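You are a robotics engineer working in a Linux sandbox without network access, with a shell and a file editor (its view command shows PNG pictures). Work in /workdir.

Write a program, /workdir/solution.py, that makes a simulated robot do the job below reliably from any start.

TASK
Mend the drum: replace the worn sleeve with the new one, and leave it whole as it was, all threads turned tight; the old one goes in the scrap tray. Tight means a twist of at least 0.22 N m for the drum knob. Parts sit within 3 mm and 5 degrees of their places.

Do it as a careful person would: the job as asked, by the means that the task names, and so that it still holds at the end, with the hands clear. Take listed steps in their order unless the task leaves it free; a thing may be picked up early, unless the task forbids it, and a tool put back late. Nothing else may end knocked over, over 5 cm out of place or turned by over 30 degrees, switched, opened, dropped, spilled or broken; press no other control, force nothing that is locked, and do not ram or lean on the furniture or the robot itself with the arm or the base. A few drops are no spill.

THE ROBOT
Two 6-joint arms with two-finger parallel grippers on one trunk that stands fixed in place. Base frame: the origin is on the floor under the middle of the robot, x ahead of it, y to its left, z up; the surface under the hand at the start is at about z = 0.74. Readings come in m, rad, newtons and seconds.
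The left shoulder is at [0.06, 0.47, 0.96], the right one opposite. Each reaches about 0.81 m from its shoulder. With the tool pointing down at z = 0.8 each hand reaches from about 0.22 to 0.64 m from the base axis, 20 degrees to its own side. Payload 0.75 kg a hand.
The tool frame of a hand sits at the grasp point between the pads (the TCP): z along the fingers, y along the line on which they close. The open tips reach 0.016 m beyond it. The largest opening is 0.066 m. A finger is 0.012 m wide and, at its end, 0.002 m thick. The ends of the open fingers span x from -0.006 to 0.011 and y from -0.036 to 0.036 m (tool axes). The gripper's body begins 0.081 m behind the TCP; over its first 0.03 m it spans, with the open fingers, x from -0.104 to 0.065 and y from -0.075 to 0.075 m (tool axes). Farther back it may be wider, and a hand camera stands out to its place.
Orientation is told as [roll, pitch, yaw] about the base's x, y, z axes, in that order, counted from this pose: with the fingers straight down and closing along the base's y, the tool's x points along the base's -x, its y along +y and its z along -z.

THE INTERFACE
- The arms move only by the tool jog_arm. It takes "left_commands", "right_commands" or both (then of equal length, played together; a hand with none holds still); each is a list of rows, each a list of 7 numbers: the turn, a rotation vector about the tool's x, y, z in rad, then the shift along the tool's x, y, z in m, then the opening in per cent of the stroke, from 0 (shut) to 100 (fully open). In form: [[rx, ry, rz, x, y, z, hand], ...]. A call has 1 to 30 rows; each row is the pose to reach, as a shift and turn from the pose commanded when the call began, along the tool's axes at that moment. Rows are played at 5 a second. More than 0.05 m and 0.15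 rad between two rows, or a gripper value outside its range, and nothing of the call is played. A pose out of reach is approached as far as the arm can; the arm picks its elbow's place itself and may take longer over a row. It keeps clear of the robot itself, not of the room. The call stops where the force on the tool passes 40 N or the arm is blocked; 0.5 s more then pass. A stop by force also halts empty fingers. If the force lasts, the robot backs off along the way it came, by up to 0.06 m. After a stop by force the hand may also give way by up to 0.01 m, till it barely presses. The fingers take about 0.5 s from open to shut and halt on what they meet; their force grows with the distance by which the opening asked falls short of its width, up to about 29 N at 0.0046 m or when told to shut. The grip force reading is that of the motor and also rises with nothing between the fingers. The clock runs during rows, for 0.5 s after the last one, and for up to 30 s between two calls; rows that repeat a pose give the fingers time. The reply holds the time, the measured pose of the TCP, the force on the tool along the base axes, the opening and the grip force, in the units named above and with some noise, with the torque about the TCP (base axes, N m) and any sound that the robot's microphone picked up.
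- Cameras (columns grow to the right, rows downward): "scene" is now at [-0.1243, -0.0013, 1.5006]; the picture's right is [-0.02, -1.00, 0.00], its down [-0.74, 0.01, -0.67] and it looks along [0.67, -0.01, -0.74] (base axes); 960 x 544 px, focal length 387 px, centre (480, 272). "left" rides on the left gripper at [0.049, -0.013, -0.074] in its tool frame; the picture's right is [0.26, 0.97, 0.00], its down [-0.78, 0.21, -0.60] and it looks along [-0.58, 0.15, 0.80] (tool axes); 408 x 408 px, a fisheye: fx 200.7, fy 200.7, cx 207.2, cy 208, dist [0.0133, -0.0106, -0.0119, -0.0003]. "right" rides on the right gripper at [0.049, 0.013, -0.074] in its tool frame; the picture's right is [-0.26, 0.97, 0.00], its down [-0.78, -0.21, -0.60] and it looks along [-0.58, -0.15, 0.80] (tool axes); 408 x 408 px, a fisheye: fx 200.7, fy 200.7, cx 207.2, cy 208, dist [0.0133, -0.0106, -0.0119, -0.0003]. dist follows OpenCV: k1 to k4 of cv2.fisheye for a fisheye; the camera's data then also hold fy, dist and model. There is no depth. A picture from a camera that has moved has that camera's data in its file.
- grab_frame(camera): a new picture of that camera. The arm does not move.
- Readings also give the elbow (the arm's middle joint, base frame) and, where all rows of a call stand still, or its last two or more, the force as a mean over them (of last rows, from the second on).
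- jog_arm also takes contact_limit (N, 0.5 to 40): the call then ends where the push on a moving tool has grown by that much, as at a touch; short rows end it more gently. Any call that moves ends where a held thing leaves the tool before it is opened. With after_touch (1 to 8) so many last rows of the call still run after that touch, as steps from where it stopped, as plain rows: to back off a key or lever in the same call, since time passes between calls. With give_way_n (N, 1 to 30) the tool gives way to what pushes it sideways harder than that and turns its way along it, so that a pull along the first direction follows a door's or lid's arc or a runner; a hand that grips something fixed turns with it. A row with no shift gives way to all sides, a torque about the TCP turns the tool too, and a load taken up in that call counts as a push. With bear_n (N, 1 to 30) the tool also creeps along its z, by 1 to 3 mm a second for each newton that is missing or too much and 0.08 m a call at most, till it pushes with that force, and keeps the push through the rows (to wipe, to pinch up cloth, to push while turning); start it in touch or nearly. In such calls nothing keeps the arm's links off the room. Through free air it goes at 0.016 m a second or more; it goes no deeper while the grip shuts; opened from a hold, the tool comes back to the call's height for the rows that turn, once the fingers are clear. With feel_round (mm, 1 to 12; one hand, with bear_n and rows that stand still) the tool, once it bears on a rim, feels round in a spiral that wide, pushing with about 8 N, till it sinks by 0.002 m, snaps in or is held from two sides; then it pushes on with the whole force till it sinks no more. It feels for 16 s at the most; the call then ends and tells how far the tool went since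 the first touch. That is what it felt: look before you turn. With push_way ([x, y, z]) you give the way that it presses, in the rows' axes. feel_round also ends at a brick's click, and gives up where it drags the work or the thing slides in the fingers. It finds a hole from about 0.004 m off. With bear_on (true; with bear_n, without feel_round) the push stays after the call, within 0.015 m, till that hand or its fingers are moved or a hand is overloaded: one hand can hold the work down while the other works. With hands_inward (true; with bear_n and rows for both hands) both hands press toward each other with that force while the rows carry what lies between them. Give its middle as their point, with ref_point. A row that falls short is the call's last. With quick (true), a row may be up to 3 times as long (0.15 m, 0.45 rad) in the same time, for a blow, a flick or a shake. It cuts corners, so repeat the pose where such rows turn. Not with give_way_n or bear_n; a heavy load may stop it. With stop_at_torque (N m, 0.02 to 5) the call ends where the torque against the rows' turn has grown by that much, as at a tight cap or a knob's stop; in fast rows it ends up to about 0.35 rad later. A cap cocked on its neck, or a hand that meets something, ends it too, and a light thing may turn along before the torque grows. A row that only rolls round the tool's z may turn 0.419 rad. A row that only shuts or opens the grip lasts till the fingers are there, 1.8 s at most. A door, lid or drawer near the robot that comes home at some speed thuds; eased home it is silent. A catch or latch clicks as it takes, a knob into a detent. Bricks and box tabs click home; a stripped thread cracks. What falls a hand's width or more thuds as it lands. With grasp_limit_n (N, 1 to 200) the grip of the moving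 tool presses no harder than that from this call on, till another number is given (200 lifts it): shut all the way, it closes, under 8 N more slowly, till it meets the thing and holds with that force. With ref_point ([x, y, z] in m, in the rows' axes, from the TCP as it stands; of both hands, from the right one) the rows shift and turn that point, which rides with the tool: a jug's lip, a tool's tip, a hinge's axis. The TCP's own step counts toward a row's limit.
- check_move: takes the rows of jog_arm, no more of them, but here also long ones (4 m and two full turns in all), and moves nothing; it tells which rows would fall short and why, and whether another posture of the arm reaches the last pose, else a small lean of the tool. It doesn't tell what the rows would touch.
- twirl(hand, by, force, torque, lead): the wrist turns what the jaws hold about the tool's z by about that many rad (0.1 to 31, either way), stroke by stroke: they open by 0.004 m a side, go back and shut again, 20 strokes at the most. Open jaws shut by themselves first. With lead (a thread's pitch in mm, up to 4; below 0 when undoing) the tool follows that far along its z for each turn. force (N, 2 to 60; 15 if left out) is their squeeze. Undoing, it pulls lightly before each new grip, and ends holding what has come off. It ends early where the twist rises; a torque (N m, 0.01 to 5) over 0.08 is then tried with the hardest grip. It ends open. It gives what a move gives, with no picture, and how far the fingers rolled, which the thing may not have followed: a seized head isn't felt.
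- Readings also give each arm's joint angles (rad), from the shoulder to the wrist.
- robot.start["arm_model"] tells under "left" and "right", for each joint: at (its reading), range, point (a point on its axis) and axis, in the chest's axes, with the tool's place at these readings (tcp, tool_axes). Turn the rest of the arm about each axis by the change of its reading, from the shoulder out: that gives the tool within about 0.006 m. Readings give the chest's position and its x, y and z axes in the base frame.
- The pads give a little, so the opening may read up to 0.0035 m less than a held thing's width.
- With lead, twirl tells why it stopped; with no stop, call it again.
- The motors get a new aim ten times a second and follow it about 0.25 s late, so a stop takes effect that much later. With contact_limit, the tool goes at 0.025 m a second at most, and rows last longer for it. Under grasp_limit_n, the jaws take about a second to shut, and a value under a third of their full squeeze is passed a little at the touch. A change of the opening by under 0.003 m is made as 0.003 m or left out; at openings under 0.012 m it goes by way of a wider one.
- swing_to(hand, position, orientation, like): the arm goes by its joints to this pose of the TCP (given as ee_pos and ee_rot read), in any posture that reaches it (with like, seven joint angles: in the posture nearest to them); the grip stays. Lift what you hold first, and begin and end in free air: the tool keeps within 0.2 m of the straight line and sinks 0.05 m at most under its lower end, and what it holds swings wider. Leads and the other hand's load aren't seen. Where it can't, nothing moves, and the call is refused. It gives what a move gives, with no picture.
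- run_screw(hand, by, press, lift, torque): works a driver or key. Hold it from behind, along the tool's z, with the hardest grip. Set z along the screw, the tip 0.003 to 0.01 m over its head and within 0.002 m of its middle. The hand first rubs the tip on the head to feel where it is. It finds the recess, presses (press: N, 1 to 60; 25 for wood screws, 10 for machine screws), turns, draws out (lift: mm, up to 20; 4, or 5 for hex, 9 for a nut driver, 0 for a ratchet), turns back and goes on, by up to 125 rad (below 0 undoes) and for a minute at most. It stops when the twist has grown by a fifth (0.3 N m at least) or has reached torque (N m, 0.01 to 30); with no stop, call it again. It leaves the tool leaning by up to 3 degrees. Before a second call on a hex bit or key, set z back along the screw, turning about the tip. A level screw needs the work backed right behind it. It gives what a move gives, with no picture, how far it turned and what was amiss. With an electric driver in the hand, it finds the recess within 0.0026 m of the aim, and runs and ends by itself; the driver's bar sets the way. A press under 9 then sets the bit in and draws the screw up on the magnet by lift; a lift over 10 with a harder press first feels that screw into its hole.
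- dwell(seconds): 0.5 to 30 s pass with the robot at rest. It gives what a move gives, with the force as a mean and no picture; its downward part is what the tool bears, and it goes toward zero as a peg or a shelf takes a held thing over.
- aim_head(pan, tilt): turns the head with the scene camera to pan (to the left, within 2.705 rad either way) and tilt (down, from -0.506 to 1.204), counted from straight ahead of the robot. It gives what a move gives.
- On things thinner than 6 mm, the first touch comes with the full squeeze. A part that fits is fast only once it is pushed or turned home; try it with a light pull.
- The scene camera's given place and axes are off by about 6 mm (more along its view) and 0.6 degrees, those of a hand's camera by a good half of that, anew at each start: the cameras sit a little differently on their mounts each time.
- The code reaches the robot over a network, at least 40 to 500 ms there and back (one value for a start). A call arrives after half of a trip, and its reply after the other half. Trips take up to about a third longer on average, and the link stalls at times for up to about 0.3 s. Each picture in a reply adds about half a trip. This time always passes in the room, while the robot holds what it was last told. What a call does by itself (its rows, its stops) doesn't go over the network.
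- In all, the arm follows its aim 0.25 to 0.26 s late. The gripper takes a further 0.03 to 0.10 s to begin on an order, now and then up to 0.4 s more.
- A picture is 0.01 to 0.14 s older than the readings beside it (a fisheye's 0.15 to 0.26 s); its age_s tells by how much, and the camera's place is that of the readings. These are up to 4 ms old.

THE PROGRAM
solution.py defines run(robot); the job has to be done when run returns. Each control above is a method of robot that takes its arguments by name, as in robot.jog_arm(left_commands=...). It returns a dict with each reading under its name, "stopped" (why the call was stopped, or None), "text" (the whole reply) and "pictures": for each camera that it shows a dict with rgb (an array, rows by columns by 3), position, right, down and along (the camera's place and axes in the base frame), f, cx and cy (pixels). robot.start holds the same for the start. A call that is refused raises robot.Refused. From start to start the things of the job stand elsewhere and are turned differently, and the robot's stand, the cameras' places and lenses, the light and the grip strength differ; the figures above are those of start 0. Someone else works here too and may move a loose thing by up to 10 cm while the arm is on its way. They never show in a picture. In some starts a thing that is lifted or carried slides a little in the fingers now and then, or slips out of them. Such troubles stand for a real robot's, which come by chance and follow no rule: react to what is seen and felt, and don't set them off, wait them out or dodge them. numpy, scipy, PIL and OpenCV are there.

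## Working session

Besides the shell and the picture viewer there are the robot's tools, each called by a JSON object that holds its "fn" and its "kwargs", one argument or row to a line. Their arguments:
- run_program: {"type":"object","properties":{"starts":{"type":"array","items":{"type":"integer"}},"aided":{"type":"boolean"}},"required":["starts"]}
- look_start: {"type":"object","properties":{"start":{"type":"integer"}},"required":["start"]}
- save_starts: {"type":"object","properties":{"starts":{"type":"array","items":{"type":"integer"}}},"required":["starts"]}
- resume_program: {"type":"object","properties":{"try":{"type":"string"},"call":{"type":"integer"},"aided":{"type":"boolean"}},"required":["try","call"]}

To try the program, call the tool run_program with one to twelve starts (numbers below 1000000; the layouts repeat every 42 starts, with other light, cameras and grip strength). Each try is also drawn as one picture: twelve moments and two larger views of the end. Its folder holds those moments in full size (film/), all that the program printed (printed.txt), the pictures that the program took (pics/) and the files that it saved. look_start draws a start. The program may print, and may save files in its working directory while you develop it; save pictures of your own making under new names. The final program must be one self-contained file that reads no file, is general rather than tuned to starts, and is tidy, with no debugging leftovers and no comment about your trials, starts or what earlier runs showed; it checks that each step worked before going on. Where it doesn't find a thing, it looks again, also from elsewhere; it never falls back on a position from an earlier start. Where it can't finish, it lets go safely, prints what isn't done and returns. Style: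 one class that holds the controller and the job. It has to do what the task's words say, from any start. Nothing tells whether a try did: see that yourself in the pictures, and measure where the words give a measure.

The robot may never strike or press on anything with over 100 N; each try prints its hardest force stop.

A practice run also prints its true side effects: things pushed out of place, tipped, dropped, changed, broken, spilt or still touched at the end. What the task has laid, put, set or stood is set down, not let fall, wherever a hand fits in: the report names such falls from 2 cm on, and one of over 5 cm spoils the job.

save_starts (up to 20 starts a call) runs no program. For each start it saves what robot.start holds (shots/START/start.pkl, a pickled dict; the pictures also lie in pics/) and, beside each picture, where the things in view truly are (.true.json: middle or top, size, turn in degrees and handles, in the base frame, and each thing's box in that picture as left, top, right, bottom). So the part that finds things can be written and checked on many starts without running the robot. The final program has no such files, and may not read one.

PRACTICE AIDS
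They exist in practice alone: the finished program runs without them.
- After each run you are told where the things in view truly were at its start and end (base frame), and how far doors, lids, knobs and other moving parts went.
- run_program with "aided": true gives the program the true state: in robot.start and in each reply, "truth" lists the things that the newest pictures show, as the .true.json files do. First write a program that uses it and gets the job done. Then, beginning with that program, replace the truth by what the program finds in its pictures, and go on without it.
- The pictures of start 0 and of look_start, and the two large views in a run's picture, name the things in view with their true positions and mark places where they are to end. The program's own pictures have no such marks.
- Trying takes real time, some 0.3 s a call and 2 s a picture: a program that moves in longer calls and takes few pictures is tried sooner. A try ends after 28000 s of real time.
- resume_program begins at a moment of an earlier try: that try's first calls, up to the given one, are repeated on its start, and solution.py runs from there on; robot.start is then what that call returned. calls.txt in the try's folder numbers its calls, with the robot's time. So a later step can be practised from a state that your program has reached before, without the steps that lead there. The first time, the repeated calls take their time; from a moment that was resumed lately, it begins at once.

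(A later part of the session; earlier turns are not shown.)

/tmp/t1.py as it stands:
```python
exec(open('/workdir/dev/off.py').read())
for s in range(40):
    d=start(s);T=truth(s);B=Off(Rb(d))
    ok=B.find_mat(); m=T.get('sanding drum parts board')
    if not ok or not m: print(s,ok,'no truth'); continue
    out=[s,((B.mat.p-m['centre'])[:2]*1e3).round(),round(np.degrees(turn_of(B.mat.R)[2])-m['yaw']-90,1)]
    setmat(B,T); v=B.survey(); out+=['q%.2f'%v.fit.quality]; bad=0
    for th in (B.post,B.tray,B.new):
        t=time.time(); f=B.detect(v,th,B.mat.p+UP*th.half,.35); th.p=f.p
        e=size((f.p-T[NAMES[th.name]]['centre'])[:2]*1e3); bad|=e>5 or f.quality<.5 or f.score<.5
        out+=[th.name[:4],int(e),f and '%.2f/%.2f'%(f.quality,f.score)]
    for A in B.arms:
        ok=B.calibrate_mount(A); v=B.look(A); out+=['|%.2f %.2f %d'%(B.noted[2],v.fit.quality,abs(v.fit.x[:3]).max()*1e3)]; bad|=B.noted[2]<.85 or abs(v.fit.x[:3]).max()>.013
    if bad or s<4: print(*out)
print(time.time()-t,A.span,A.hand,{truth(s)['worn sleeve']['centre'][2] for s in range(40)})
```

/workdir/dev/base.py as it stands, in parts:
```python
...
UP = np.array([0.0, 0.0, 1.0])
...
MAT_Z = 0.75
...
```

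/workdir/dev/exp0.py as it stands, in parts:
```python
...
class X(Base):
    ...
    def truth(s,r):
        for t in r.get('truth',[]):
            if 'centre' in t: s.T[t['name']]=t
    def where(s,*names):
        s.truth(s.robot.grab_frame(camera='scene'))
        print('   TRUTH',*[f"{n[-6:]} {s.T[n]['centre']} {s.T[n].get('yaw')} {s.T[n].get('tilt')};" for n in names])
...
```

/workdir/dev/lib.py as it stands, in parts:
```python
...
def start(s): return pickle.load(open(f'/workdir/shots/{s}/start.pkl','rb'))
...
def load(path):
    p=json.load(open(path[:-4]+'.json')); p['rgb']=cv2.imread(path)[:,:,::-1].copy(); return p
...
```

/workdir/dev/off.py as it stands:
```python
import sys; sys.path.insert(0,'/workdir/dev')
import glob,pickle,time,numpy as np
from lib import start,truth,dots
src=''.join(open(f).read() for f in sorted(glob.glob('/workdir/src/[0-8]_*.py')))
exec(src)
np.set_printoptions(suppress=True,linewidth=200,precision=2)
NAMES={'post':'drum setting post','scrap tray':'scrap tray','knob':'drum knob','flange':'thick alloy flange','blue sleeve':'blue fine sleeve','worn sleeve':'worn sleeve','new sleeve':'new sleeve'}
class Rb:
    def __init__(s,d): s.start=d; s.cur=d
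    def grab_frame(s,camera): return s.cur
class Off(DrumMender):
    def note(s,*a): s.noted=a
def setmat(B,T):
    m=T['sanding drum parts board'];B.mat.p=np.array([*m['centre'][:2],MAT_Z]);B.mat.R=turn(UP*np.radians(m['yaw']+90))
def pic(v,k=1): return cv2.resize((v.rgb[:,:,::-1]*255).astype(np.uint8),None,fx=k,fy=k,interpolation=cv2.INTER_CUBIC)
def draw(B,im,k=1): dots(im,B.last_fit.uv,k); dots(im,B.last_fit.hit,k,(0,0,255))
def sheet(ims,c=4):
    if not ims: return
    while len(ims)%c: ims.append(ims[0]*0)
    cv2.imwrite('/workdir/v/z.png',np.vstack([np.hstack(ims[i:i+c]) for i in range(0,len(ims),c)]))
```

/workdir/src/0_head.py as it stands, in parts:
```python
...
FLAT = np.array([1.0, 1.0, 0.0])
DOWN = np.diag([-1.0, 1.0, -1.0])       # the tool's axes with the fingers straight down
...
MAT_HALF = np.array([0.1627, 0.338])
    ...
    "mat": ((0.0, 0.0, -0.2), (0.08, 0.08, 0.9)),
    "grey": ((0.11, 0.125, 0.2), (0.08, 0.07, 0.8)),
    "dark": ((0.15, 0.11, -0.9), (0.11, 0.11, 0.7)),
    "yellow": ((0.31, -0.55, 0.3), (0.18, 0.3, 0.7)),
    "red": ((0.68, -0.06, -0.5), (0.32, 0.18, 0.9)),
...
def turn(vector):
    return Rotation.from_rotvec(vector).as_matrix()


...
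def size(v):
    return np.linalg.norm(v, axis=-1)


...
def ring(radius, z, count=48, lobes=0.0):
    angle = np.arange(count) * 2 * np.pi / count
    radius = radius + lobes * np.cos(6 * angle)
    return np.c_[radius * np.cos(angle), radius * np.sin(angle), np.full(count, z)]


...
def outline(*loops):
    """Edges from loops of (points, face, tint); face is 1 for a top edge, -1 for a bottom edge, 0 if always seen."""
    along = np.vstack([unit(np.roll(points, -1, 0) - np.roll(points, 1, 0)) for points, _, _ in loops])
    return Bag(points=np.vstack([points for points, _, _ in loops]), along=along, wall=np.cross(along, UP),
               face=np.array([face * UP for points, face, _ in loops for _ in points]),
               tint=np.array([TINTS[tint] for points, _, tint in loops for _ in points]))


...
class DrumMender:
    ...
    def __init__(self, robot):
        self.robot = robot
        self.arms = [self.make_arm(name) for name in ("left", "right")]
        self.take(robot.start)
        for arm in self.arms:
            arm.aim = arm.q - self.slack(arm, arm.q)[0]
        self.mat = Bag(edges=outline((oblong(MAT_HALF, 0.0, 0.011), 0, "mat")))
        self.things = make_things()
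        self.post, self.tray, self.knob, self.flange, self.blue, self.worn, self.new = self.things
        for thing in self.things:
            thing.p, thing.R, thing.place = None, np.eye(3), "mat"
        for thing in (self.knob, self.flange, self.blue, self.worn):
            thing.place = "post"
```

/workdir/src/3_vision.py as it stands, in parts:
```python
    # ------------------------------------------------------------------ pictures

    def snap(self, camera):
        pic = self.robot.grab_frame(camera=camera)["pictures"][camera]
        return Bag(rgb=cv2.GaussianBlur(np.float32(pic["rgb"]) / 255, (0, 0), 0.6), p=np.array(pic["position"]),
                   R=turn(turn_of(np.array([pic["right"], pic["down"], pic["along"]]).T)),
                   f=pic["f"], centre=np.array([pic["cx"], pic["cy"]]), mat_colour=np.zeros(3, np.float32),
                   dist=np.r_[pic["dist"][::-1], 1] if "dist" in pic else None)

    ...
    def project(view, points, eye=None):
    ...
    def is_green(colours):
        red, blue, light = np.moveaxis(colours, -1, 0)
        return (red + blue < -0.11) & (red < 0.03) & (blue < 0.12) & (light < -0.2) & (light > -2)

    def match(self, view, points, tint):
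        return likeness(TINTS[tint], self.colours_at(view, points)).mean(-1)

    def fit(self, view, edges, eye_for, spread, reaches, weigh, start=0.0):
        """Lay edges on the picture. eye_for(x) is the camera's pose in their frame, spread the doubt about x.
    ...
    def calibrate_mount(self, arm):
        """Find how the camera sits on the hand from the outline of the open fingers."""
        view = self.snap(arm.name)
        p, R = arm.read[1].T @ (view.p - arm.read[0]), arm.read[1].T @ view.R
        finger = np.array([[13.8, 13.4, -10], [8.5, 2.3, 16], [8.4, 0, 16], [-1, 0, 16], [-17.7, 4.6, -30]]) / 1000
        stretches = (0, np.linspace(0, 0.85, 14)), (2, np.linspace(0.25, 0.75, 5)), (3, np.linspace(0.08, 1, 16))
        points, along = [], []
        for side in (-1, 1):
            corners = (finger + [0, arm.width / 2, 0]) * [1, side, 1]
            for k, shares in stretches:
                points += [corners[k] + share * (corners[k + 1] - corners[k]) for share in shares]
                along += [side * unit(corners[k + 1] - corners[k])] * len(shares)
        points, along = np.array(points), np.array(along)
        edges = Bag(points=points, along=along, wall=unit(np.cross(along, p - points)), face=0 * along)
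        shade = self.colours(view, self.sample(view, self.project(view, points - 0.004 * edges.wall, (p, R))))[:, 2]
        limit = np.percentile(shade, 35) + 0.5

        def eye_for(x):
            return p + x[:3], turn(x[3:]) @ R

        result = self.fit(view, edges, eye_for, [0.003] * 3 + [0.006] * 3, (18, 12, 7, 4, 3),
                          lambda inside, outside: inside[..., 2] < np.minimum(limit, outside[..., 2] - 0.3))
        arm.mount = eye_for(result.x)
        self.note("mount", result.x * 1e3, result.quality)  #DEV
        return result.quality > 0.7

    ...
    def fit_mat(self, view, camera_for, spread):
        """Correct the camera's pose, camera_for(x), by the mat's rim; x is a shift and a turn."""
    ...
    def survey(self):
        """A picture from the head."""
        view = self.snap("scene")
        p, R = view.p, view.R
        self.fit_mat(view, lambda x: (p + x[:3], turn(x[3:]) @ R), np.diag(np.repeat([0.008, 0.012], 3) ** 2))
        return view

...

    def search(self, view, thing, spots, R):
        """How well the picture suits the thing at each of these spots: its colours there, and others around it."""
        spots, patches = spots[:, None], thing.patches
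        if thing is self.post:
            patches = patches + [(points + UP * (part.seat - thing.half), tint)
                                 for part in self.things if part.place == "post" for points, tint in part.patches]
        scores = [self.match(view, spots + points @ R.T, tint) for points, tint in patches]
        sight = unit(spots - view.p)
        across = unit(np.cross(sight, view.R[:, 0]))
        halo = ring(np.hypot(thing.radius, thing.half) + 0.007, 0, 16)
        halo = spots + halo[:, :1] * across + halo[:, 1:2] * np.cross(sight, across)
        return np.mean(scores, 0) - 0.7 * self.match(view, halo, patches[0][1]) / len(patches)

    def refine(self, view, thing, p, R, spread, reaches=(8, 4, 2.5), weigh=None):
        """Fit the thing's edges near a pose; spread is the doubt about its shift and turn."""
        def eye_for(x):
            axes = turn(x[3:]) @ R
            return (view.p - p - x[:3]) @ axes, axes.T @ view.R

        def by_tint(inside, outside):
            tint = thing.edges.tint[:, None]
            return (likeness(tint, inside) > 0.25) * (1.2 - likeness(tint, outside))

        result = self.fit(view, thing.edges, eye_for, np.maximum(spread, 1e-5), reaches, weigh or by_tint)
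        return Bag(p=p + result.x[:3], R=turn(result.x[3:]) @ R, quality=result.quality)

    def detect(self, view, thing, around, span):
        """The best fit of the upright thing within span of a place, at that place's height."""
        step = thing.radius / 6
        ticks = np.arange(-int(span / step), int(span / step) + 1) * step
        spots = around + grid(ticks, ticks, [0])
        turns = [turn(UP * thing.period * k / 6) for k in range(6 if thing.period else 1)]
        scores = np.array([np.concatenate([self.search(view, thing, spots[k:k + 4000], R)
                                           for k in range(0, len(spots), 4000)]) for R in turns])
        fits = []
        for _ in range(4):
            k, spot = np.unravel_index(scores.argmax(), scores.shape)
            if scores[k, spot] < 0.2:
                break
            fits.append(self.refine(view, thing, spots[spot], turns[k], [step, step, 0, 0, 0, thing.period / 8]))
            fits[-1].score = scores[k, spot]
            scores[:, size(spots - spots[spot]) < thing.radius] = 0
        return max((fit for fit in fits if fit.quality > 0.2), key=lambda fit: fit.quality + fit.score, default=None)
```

```bash
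cd /workdir && sed -i 's/"yellow": ((0.31, -0.55, 0.3), (0.18, 0.3, 0.7)),/"yellow": ((0.25, -0.5, 0.2), (0.28, 0.42, 0.8)),/; s/"grey": ((0.11, 0.125, 0.2)/"grey": ((0.1, 0.13, 0.1)/' src/0_head.py && sed -i 's/; th.p=f.p$/\n        if not f: out+=[th.name,None]; bad=1; continue\n        th.p=f.p/' /tmp/t1.py && python /tmp/t1.py
```

```text
0 [-12.   7.] 0.4 q0.72 post 3 0.83/0.59 scra 1 0.96/0.80 new  2 0.64/0.85 |1.00 0.73 4 |0.99 0.56 1
1 [ -8. -24.] 1.1 q0.61 post None scra 1 0.74/0.75 new  3 0.62/0.64 |0.93 0.78 4 |0.99 0.31 3
2 [ 2. -1.] 0.5 q0.64 post 1 0.90/0.50 scra 13 0.61/0.82 new  1 0.65/0.73 |0.99 0.72 4 |0.99 0.66 12
3 [ 4. -2.] 0.3 q0.77 post 3 0.83/0.53 scra 2 0.85/0.88 new  2 0.64/0.87 |0.97 0.69 3 |1.00 0.63 5
4 [-3.  0.] 0.6 q0.64 post 1 0.83/0.45 scra 221 0.68/0.62 new  1 0.56/0.84 |0.96 0.72 5 |1.00 0.70 5
5 [-14. -12.] -0.6 q0.60 post 1 0.83/0.46 scra 0 0.92/0.90 new  1 0.65/0.85 |0.94 0.49 7 |1.00 0.34 6
6 [-19.  -8.] 0.1 q0.64 post 1 0.88/0.48 scra 1 0.76/0.91 new  0 0.54/0.57 |1.00 0.68 4 |1.00 0.43 5
7 True no truth
9 [-1. -2.] 0.2 q0.76 post 3 0.86/0.48 scra 12 0.65/0.84 new  4 0.61/0.78 |0.97 0.67 3 |0.97 0.67 9
11 [ -5. -12.] 0.2 q0.59 post 0 0.86/0.56 scra 1 0.86/0.85 new  2 0.79/0.81 |0.97 0.77 5 |0.51 0.48 13
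12 [15.  3.] -0.5 q0.87 post 4 0.83/0.46 scra 11 0.64/0.63 new  1 0.67/0.74 |0.97 0.69 5 |1.00 0.48 6
13 True no truth
14 [ 3. -1.] -0.5 q0.64 post 2 0.83/0.49 scra 1 0.82/0.77 new  2 0.50/0.72 |1.00 0.76 3 |0.99 0.46 4
15 [ -8. -17.] 1.0 q0.61 post 0 0.81/0.47 scra 1 0.89/0.85 new  1 0.62/0.83 |0.99 0.66 3 |0.99 0.53 3
16 [-11.  -7.] 0.1 q0.85 post 4 0.86/0.52 scra 11 0.47/0.68 new  2 0.82/0.77 |1.00 0.68 4 |0.99 0.60 5
17 [-17.  -5.] 0.3 q0.69 post 3 0.85/0.49 scra 15 0.58/0.72 new  2 0.65/0.84 |1.00 0.72 5 |1.00 0.50 4
18 [ 2. -8.] 0.3 q0.82 post 1 0.83/0.50 scra 1 0.97/0.89 new  5 0.72/0.77 |0.99 0.70 3 |0.99 0.48 9
19 [-0. 22.] -0.4 q0.58 post 1 0.82/0.48 scra 1 0.89/0.90 new  2 0.68/0.89 |1.00 0.61 5 |1.00 0.28 7
20 [18. 14.] -0.4 q0.73 post 3 0.82/0.52 scra 3 0.76/0.81 new  2 0.72/0.90 |0.96 0.74 11 |0.79 0.47 6
21 [-3. 14.] -0.2 q0.73 post 4 0.83/0.48 scra 3 0.94/0.93 new  1 0.47/0.80 |1.00 0.73 5 |1.00 0.53 2
25 [ 8. -8.] -0.9 q0.63 post 2 0.85/0.58 scra 11 0.75/0.87 new  0 0.71/0.88 |0.99 0.54 3 |1.00 0.44 12
26 [-2.  2.] -0.4 q0.57 post 1 0.86/0.47 scra 11 0.68/0.79 new  0 0.67/0.75 |1.00 0.68 7 |1.00 0.52 7
28 [-8. -2.] -0.3 q0.72 post 4 0.81/0.46 scra 1 0.79/0.85 new  2 0.62/0.73 |1.00 0.67 6 |0.99 0.49 4
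29 [-8. -5.] -0.4 q0.77 post 4 0.82/0.57 scra 17 0.60/0.70 new  2 0.68/0.75 |0.97 0.72 5 |1.00 0.51 6
30 [ 0. -6.] 0.1 q0.79 post 4 0.85/0.48 scra 1 0.83/0.73 new  1 0.53/0.53 |1.00 0.61 3 |1.00 0.61 8
31 [-3. -4.] 0.5 q0.70 post 4 0.85/0.53 scra 2 0.44/0.69 new  3 0.62/0.76 |0.99 0.68 3 |0.99 0.60 3
32 [ 2. 12.] -0.1 q0.81 post 4 0.82/0.54 scra 226 0.57/0.62 new  3 0.69/0.82 |0.99 0.73 4 |0.97 0.69 7
33 [-1.  3.] 0.7 q0.61 post 1 0.85/0.55 scra 0 0.81/0.80 new  1 0.60/0.89 |0.97 0.64 4 |0.61 0.48 14
35 [-5. -6.] -0.2 q0.56 post 2 0.83/0.48 scra 1 0.94/0.85 new  1 0.79/0.80 |1.00 0.48 12 |1.00 0.34 6
38 [-6. -0.] 0.1 q0.58 post 2 0.85/0.48 scra 12 0.72/0.75 new  3 0.74/0.80 |1.00 0.48 6 |0.80 0.47 3
39 [5. 2.] 0.4 q0.83 post 4 0.76/0.46 scra 2 0.90/0.72 new  1 0.82/0.76 |0.90 0.66 6 |0.91 0.48 6
0.36780881881713867 0.6059050036026589 0.1998078326793021 {0.801}
```

```bash
cd /workdir && python - <<'E'
p='src/3_vision.py'; s=open(p).read()
s=s.replace('''        return np.mean(scores, 0) - 0.7 * self.match(view, halo, patches[0][1]) / len(patches)
''','''        score = np.exp(np.log(np.add(scores, 0.05)).mean(0)) * (1 - 0.8 * self.match(view, halo, patches[0][1]))
        if thing is not self.post and self.post.p is not None:
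            score *= size((spots[:, 0] - self.post.p) * FLAT) > thing.radius + 0.02
        return score
''')
s=s.replace("scores[:, size(spots - spots[spot])","scores[k, size(spots - spots[spot])").replace("for _ in range(4):\n            k, spot","for _ in range(3 + len(turns)):\n            k, spot")
open(p,'w').write(s)
E
sed -i 's/f.score<.5/f.score<.35/; s/^    if bad or s<4: print(\*out)/    if bad: print(*out)/' /tmp/t1.py; python /tmp/t1.py; cat > /tmp/t2.py <<'E'
exec(open('/workdir/dev/off.py').read())
ims=[]
for s in (11,33,20,38):
    d=start(s);B=Off(Rb(d)); B.calibrate_mount(B.arms[1]); print(B.noted); im=pic(B.snap('right'),2); draw(B,im,2); ims.append(im[200:700])
sheet(ims,2)
E
python /tmp/t2.py
```

```text
7 True no truth
11 [ -5. -12.] 0.2 q0.59 post 0 0.86/0.48 scra 1 0.86/0.89 new  2 0.79/0.86 |0.97 0.77 5 |0.51 0.48 13
12 [15.  3.] -0.5 q0.87 post 4 0.83/0.42 scra 11 0.64/0.69 new  1 0.67/0.79 |0.97 0.69 5 |1.00 0.48 6
13 True no truth
18 [ 2. -8.] 0.3 q0.82 post 1 0.83/0.45 scra 1 0.97/0.93 new  5 0.72/0.83 |0.99 0.70 3 |0.99 0.48 9
20 [18. 14.] -0.4 q0.73 post 3 0.82/0.46 scra 15 0.90/0.81 new  2 0.72/0.94 |0.96 0.74 11 |0.79 0.52 7
21 [-3. 14.] -0.2 q0.73 post 4 0.83/0.43 scra 3 0.94/0.97 new  1 0.47/0.85 |1.00 0.73 5 |1.00 0.53 2
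32 [ 2. 12.] -0.1 q0.81 post 4 0.82/0.49 scra 226 0.57/0.68 new  3 0.69/0.87 |0.99 0.73 4 |0.97 0.69 7
33 [-1.  3.] 0.7 q0.61 post 1 0.85/0.50 scra 0 0.81/0.85 new  1 0.60/0.94 |0.97 0.64 4 |0.61 0.48 14
38 [-6. -0.] 0.1 q0.58 post 2 0.85/0.45 scra 1 0.82/0.77 new  3 0.74/0.84 |1.00 0.48 6 |0.80 0.45 3
0.2900125980377197 0.6059050036026589 0.1998078326793021 {0.801}
('mount', array([-2.25, -1.46,  9.33, -3.95,  0.3 ,  7.45]), np.float64(0.5142857142857142))
('mount', array([-2.9 , -4.43,  7.69,  1.64,  0.87,  2.93]), np.float64(0.6142857142857143))
('mount', array([-1.42,  0.5 , -5.81,  0.22, -3.11, -0.17]), np.float64(0.7857142857142857))
('mount', array([ 1.54,  0.14, -3.36, -2.24,  0.03,  5.07]), np.float64(0.8))
```

View /workdir/v/z.png

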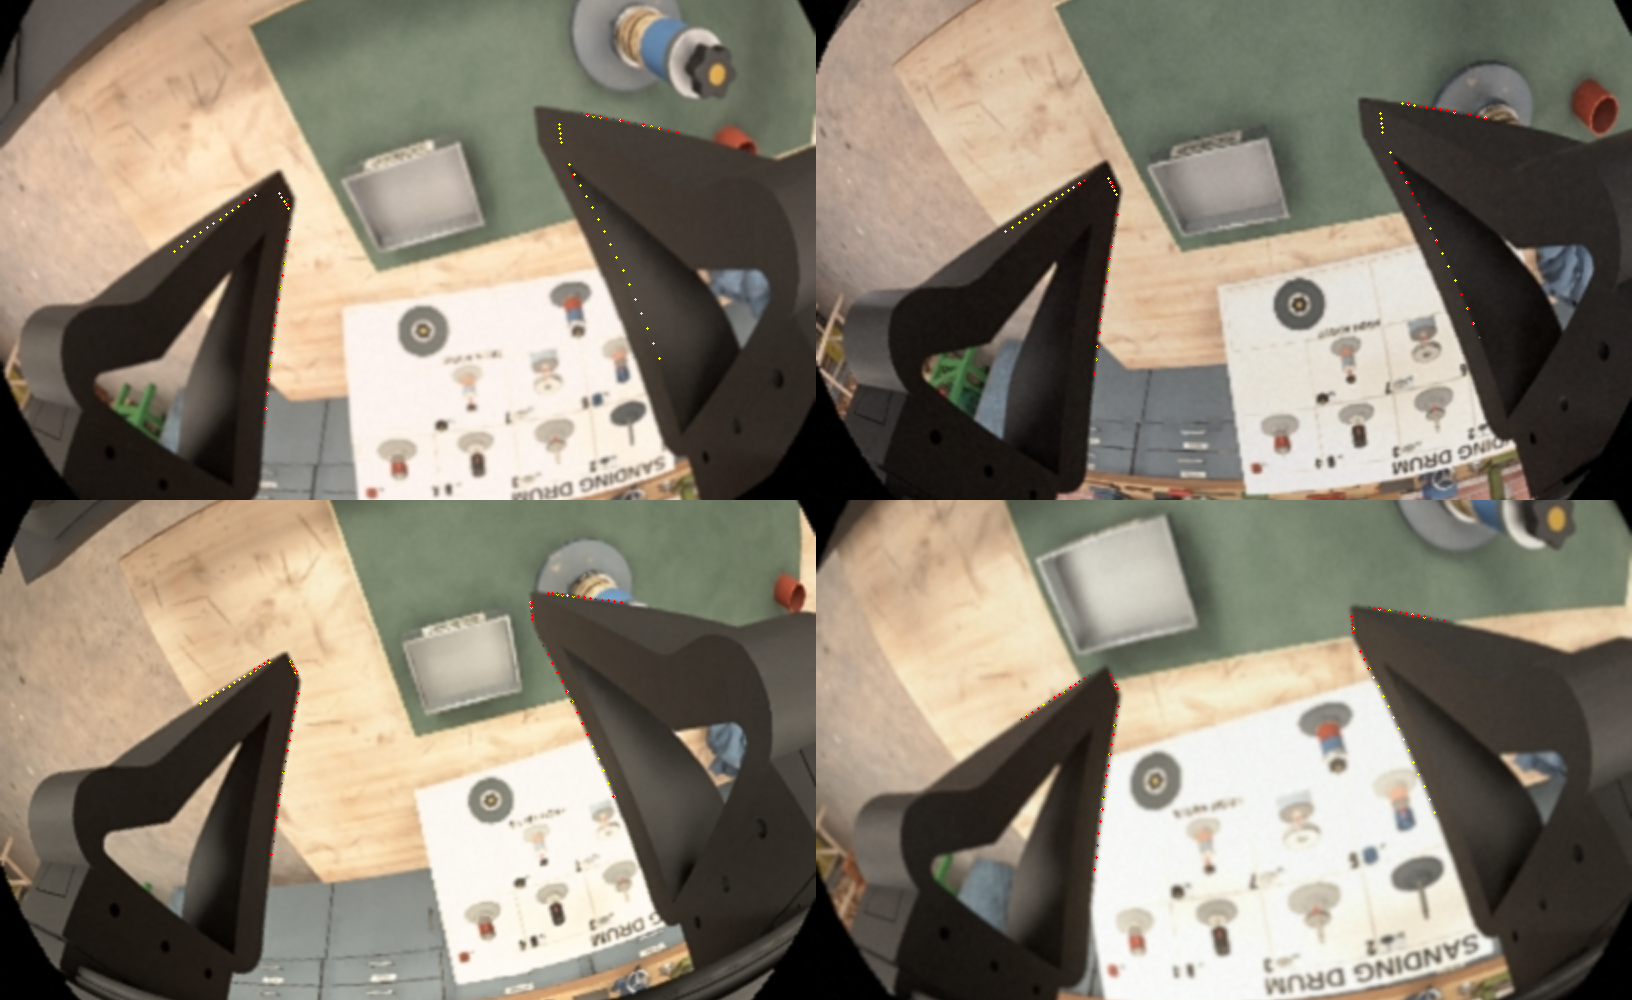

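```bash
cd /workdir && python - <<'E'
p='src/3_vision.py'; s=open(p).read()
a=s.index('        shade = self.colours'); b=s.index('        arm.mount = eye_for')
s=s[:a]+'''
        def eye_for(x):
            return p + x[:3], turn(x[3:]) @ R

        result = self.fit(view, edges, eye_for, [0.003] * 3 + [0.006] * 3, (18, 14, 10, 7, 4, 3), lambda inside, outside: (
            (inside[..., 2] < np.minimum(-0.65, outside[..., 2] - 0.15)) * (1 - 0.8 * self.is_green(inside))))
'''+s[b:]
open(p,'w').write(s)
E
python /tmp/t1.py; cat > /tmp/t2.py <<'E'
exec(open('/workdir/dev/off.py').read())
ims=[]
for s in (12,20,32,8,36,31):
    d=start(s);T=truth(s);B=Off(Rb(d));setmat(B,T); v=B.survey();th=B.tray
    t=T[NAMES[th.name]];p=np.r_[t['centre'][:2],MAT_Z+th.half]; R=turn(UP*np.radians(t['yaw']));f=B.refine(v,th,p,R,[.005,.005,0,0,0,.1]); im=pic(v,3); draw(B,im,3); print(f.quality,B.search(v,th,p[None],R))
    u=(B.project(v,p)*3).astype(int); ims.append(im[u[1]-170:u[1]+170,u[0]-200:u[0]+200])
sheet(ims,3)
E
python /tmp/t2.py
```

```text
7 True no truth
12 [15.  3.] -0.5 q0.87 post 4 0.83/0.42 scra 11 0.64/0.69 new  1 0.67/0.79 |0.97 0.69 5 |1.00 0.48 6
13 True no truth
18 [ 2. -8.] 0.3 q0.82 post 1 0.83/0.45 scra 1 0.97/0.93 new  5 0.72/0.83 |0.99 0.70 3 |0.99 0.48 8
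20 [18. 14.] -0.4 q0.73 post 3 0.82/0.46 scra 15 0.90/0.81 new  2 0.72/0.94 |0.96 0.74 10 |1.00 0.52 7
21 [-3. 14.] -0.2 q0.73 post 4 0.83/0.43 scra 3 0.94/0.97 new  1 0.47/0.85 |1.00 0.73 5 |1.00 0.53 2
32 [ 2. 12.] -0.1 q0.81 post 4 0.82/0.49 scra 226 0.57/0.68 new  3 0.69/0.87 |0.99 0.74 4 |0.97 0.69 8
0.35708117485046387 0.6059050036026589 0.1998078326793021 {0.801}
0.875 [0.68]
0.8194444444444444 [0.82]
0.7222222222222222 [0.61]
0.8888888888888888 [0.76]
0.9583333333333334 [0.84]
0.8333333333333334 [0.82]
```

View /workdir/v/z.png

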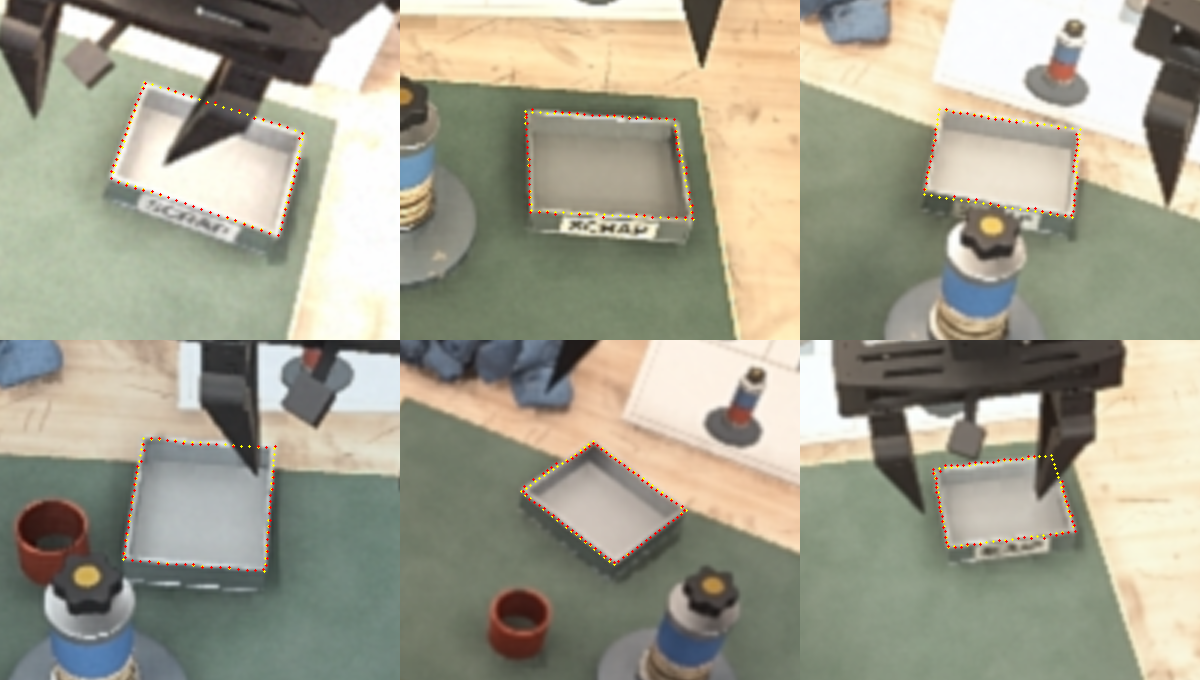

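```bash
cd /workdir && python - <<'E'
p='src/3_vision.py'; s=open(p).read()
s=s.replace("turns = [turn(UP * thing.period * k / 6) for k in range(6 if thing.period else 1)]","turns = [turn(UP * yaw) for yaw in np.arange(0, max(thing.period - 0.1, 0.1), np.pi / 12)]")
s=s.replace("[step, step, 0, 0, 0, thing.period / 8]","[step, step, 0, 0, 0, 0.15]")
s=s.replace('''        return score
''','''        return score * np.where(self.mat_margin(spots[:, 0]) > 0, 1, 0.7)
''').replace('''    def search(self''','''    def mat_margin(self, points):
        return (MAT_HALF - np.abs((points - self.mat.p) @ self.mat.R[:, :2])).min(-1)

    def search(self''')
s=s.replace('''        result = self.fit(view, thing.edges, eye_for, np.maximum(spread, 1e-5), reaches''','''        spread = np.maximum(np.multiply(spread, [1] * 5 + [thing.period > 0]), 1e-5)
        result = self.fit(view, thing.edges, eye_for, spread, reaches''')
open(p,'w').write(s)
p='src/0_head.py'; s=open(p).read()
s=s.replace('0, "mat")))','0, "mat")), period=np.pi)')
open(p,'w').write(s)
E
python /tmp/t1.py; cat > /tmp/t3.py <<'E'
exec(open('/workdir/dev/off.py').read())
L=pickle.load(open('runs/008_start0/log.pkl','rb')); r=Rb(start(0)); B=Off(r); ims=[]
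th={}
for n,idx in ((B.knob,[2,3,4,8,12,13,14,15,16,17]),(B.flange,range(18,23)),(B.blue,range(23,28)),(B.worn,range(28,33))):
  for i in idx:
    e=L[i]; setmat(B,L[0]['T']); r.cur={'pictures':{'left':e['pic']}}; v=B.snap('left')
    B.fit_mat(v,lambda x:(e['p']+x[:3],turn(x[3:])@e['R']),np.diag(np.repeat([.001,.003],3)**2))
    T=L[min(i+1,34)]['T']; c=np.r_[e['T']['drum setting post']['centre'][:2],MAT_Z+B.post.half]
    f=B.refine(v,B.post,c,np.eye(3),[.004,.004,0,0,0,0]); out=[i,e['tag'][:9],'post',f.p[:2]*1e3,'%.2f'%f.quality]
    if e['width']<.055:
        p,R=e['pose']; g=B.refine(v,n,p-UP*.011,R@DOWN,[.004]*3+[.05]*3,(12,8,4,2.5)); Rt=v.R@e['mount'][1].T; pt=v.p-Rt@e['mount'][0]
        out+=['held',(g.p-pt)@Rt*1e3,np.degrees(g.R[:2,2]),g.p*1e3]
    elif i in(17,22,27,32):
        c=np.array(T[NAMES[n.name]]['centre']); g=B.detect(v,n,np.r_[c[:2]+.03,MAT_Z+n.half],.12); out+=['mat',(g.p-c)*1e3,'%.2f'%g.score]
    else:
        t=e['T'][NAMES[n.name]]; g=B.refine(v,n,np.r_[f.p[:2],t['centre'][2]],turn(UP*np.radians(T[NAMES[n.name]]['yaw'])),[.002,.002,.002,0,0,.1]); out+=['on',(g.p-f.p*FLAT)*1e3,T[NAMES[n.name]]['centre'][2]]
    print(*out,'%.2f'%g.quality)
    if i in(4,14,17,18,20,22,23,25,27,28,30,32): im=pic(v,2); draw(B,im,2); ims.append(im[160:560,220:620])
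sheet(ims)
E
python /tmp/t3.py
```

```text
7 True no truth
12 [15.  3.] -0.5 q0.87 post 4 0.83/0.42 scra 5 0.89/0.65 new  1 0.67/0.79 |0.97 0.69 5 |1.00 0.48 6
13 True no truth
18 [ 2. -8.] 0.3 q0.82 post 1 0.83/0.45 scra 1 0.97/0.93 new  5 0.72/0.83 |0.99 0.70 3 |0.99 0.48 8
20 [18. 14.] -0.4 q0.73 post 3 0.82/0.46 scra 15 0.90/0.81 new  2 0.72/0.94 |0.96 0.74 10 |1.00 0.52 7
21 [-3. 14.] -0.2 q0.73 post 4 0.83/0.43 scra 3 0.94/0.97 new  1 0.47/0.85 |1.00 0.73 5 |1.00 0.53 2
0.38956141471862793 0.6059050036026589 0.1998078326793021 {0.801}
2  post [353.99  92.85] 0.76 on [ -0.4   -0.36 880.85] 0.88 0.97
3  post [354.    93.32] 0.72 on [ -0.8   -0.38 880.69] 0.88 0.98
4  post [355.34  92.8 ] 0.65 on [ -0.27  -1.02 883.73] 0.881 0.87
8  post [355.78  92.1 ] 0.71 on [  0.08  -1.   887.59] 0.885 0.87
12  post [351.21  93.79] 0.69 on [  0.05  -1.27 891.63] 0.893 0.88
13 off post [351.05  92.46] 0.69 held [-1.07  0.1   8.99] [0.08 1.06] [351.62  92.45 894.96] 0.89
14 knob up post [351.12  91.99] 0.76 held [-0.98  0.14  8.84] [0.25 1.23] [352.32  94.68 920.41] 0.93
15 knob up post [351.02  91.99] 0.75 held [-1.09  0.09  9.12] [-0.07  0.86] [354.09  92.89 924.25] 0.91
16 over mat post [353.   89.5] 0.43 held [-1.18  0.14  9.3 ] [0.5  0.29] [287.69 237.55 793.79] 0.79
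17 drum knob post [353.52  88.78] 0.44 mat [ 0.12 -2.09  0.5 ] 0.81 0.84
18 before th post [350.96  92.13] 0.71 on [  1.52  -1.44 863.01] 0.864 0.71
19 gripped post [351.    92.22] 0.72 held [-2.32  0.04 11.38] [ 0.55 -1.52] [352.48  91.57 864.07] 0.62
20 lifted post [351.05  91.88] 0.72 held [-1.46 -0.02 11.35] [-0.99  0.71] [352.77  92.37 918.15] 0.75
21 over mat post [351.37  89.77] 0.31 held [-1.19 -0.13 10.94] [-0.93  0.58] [392.04 241.4  786.58] 0.62
22 thick all post [350.97  88.43] 0.34 mat [-0.36 -1.16  0.  ] 0.83 0.74
23 before bl post [350.86  92.49] 0.76 on [ -0.1   -0.56 841.08] 0.839 0.68
24 gripped post [351.12  92.33] 0.62 held [0.35 0.14 7.05] [-0.15  0.58] [352.45  92.03 839.44] 0.67
25 lifted post [350.97  92.23] 0.69 held [0.3  0.2  6.94] [-0.01 -0.  ] [352.5   92.63 922.25] 0.82
26 over mat post [353.48  90.19] 0.37 held [0.31 0.22 6.86] [0.14 0.34] [350.34 342.   807.39] 0.76
27 blue fine post [355.29  91.37] 0.26 mat [0.73 0.22 0.  ] 0.81 0.82
28 before wo post [350.99  92.98] 0.83 on [  0.44  -0.62 800.98] 0.801 0.32
29 gripped post [350.95  92.78] 0.51 held [-1.09  0.85  9.92] [-2.19  0.13] [352.7   93.19 801.86] 0.40
30 lifted post [351.01  92.56] 0.71 held [-0.56  0.14 10.21] [-0.42  0.41] [353.41  93.5  920.05] 0.76
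31 over mat post [350.46  91.53] 1.00 held [-0.53  0.16 10.26] [-0.63 -0.02] [492.42 148.96 802.77] 0.79
32 worn slee post [349.77  90.86] 1.00 mat [ 0.85 -0.59  0.  ] 0.73 0.62
```

View /workdir/v/z.png

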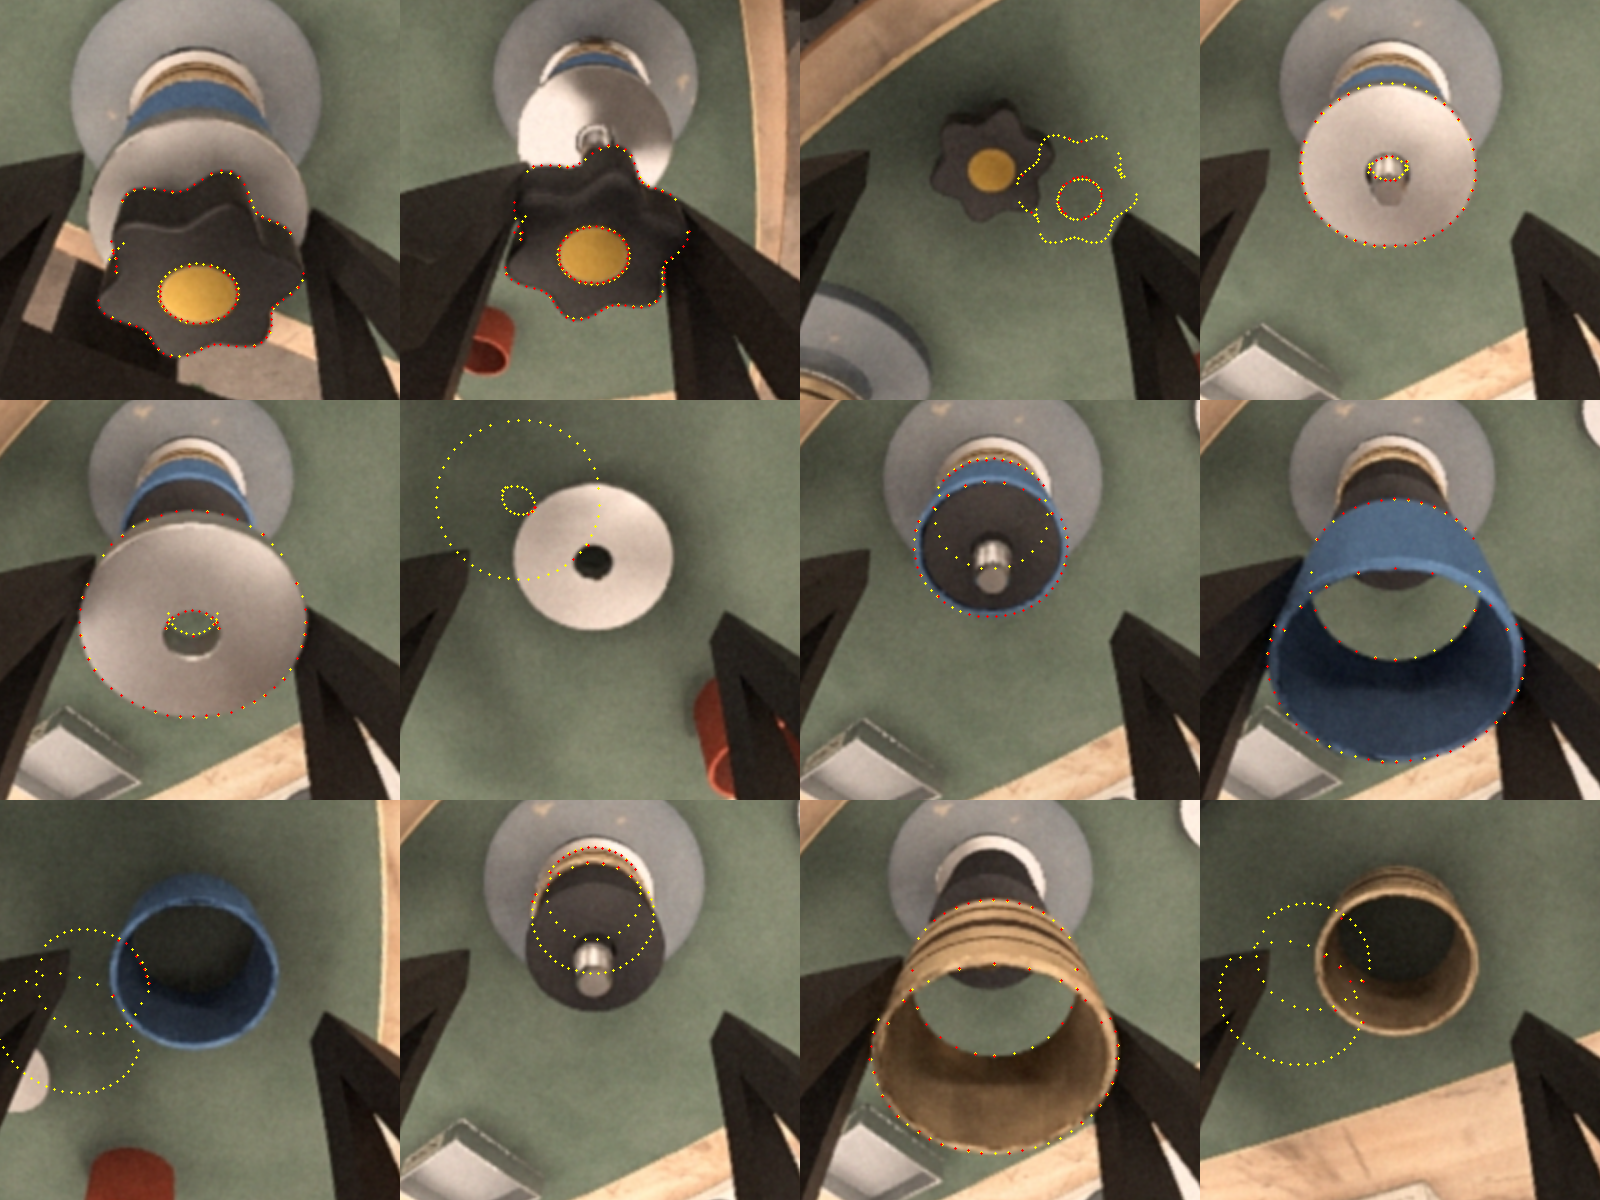

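```bash
cd /workdir && cat > /tmp/t4.py <<'E'
exec(open('/workdir/dev/off.py').read())
L=pickle.load(open('runs/008_start0/log.pkl','rb')); r=Rb(start(0)); B=Off(r)
def view(i):
    e=L[i]; setmat(B,L[0]['T']); r.cur={'pictures':{'left':e['pic']}}; v=B.snap('left')
    B.fit_mat(v,lambda x:(e['p']+x[:3],turn(x[3:])@e['R']),np.diag(np.repeat([.001,.003],3)**2)); return v
def circ(v,c,r,z,tint,face=0,hole=False):
    P=ring(r,0,72); th=Bag(edges=outline((P[::-1] if hole else P,face,tint)),period=0)
    f=B.refine(v,th,np.r_[c,z],np.eye(3),[.003,.003,.005,0,0,0],(4,3,2.5)); k=(z-v.p[2])/(f.p[2]-v.p[2])
    return '%s r%.2f q%.2f'%((v.p+(f.p-v.p)*k)[:2]*1e3,r*k*1e3,f.quality)
c=(.352,.093)
for i in (14,15,16,17,18,19,21,23,24,28,29,31,33,34):
    v=view(i); o=[i,circ(v,c,.061,.762,'grey')]
    if i in(14,15,18,19): o+=['fl',circ(v,c,.027,.869,'grey'),circ(v,c,.0063,.869,'grey',0,True)]
    if i in(23,24): o+=['bl',circ(v,c,.0255,.858,'blue',1),circ(v,c,.0255,.82,'blue',-1),circ(v,c,.0235,.858,'blue',1,True)]
    if i in(28,29,33,34): o+=['core',circ(v,c,.023,.859,'dark',1)]
    print(*o)
print(circ(view(22),(.392,.239),.027,.76,'grey'),circ(view(22),(.392,.239),.0063,.76,'grey',0,True),circ(view(17),(.292,.239),.0078,.773,'yellow'),circ(view(3),(.355,.092),.0078,.892,'yellow'))
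for i,c,t in((27,(.35,.34),'blue'),(32,(.491,.151),'tan')):
    v=view(i); print(circ(v,c,.0255,.788,t,1),circ(v,c,.0235,.788,t,1,True),circ(v,c,.0235,.75,t,-1,True))
E
python /tmp/t4.py
```

```text
14 [351.06  91.6 ] r61.34 q0.72 fl [351.48  91.52] r27.17 q0.71 [352.05  93.15] r6.22 q0.56
15 [350.71  92.2 ] r61.46 q0.74 fl [351.39  91.64] r27.06 q0.72 [351.46  91.47] r6.81 q0.62
16 [349.93  94.34] r60.42 q0.40
17 [350.29  92.64] r61.11 q0.46
18 [350.6  92.4] r61.33 q0.69 fl [351.51  91.45] r27.11 q1.00 [352.36  91.82] r6.31 q0.62
19 [350.59  92.5 ] r61.25 q0.69 fl [351.81  92.29] r27.29 q0.94 [351.74  92.26] r6.74 q0.79
21 [351.31  94.2 ] r60.89 q0.29
23 [350.49  92.8 ] r61.30 q0.76 bl [351.17  91.52] r26.06 q0.81 [351.61  91.52] r25.66 q0.92 [351.42  91.45] r24.01 q1.00
24 [350.66  92.47] r61.18 q0.68 bl [352.84  91.78] r25.60 q0.81 [352.93  91.74] r25.86 q1.00 [352.86  91.91] r23.87 q1.00
28 [350.64  93.26] r61.31 q0.82 core [351.57  93.24] r23.19 q1.00
29 [350.5  93. ] r61.05 q0.58 core [352.66  92.12] r23.49 q0.78
31 [352.42  93.64] r60.85 q1.00
33 [350.54  92.85] r61.38 q0.86 core [351.19  92.85] r23.12 q1.00
34 [350.7   93.18] r61.36 q0.85 core [351.7  93. ] r23.16 q1.00
[391.62 237.88] r27.11 q1.00 [391.6 237.9] r6.46 q1.00 [292.17 237.87] r7.62 q1.00 [352.87  92.79] r7.59 q1.00
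[350.86 340.52] r25.81 q0.98 [350.88 340.33] r23.90 q0.88 [352.32 340.19] r23.51 q0.52
[491.42 150.17] r26.02 q1.00 [491.59 150.05] r24.09 q1.00 [491.9  150.08] r23.60 q0.79
```

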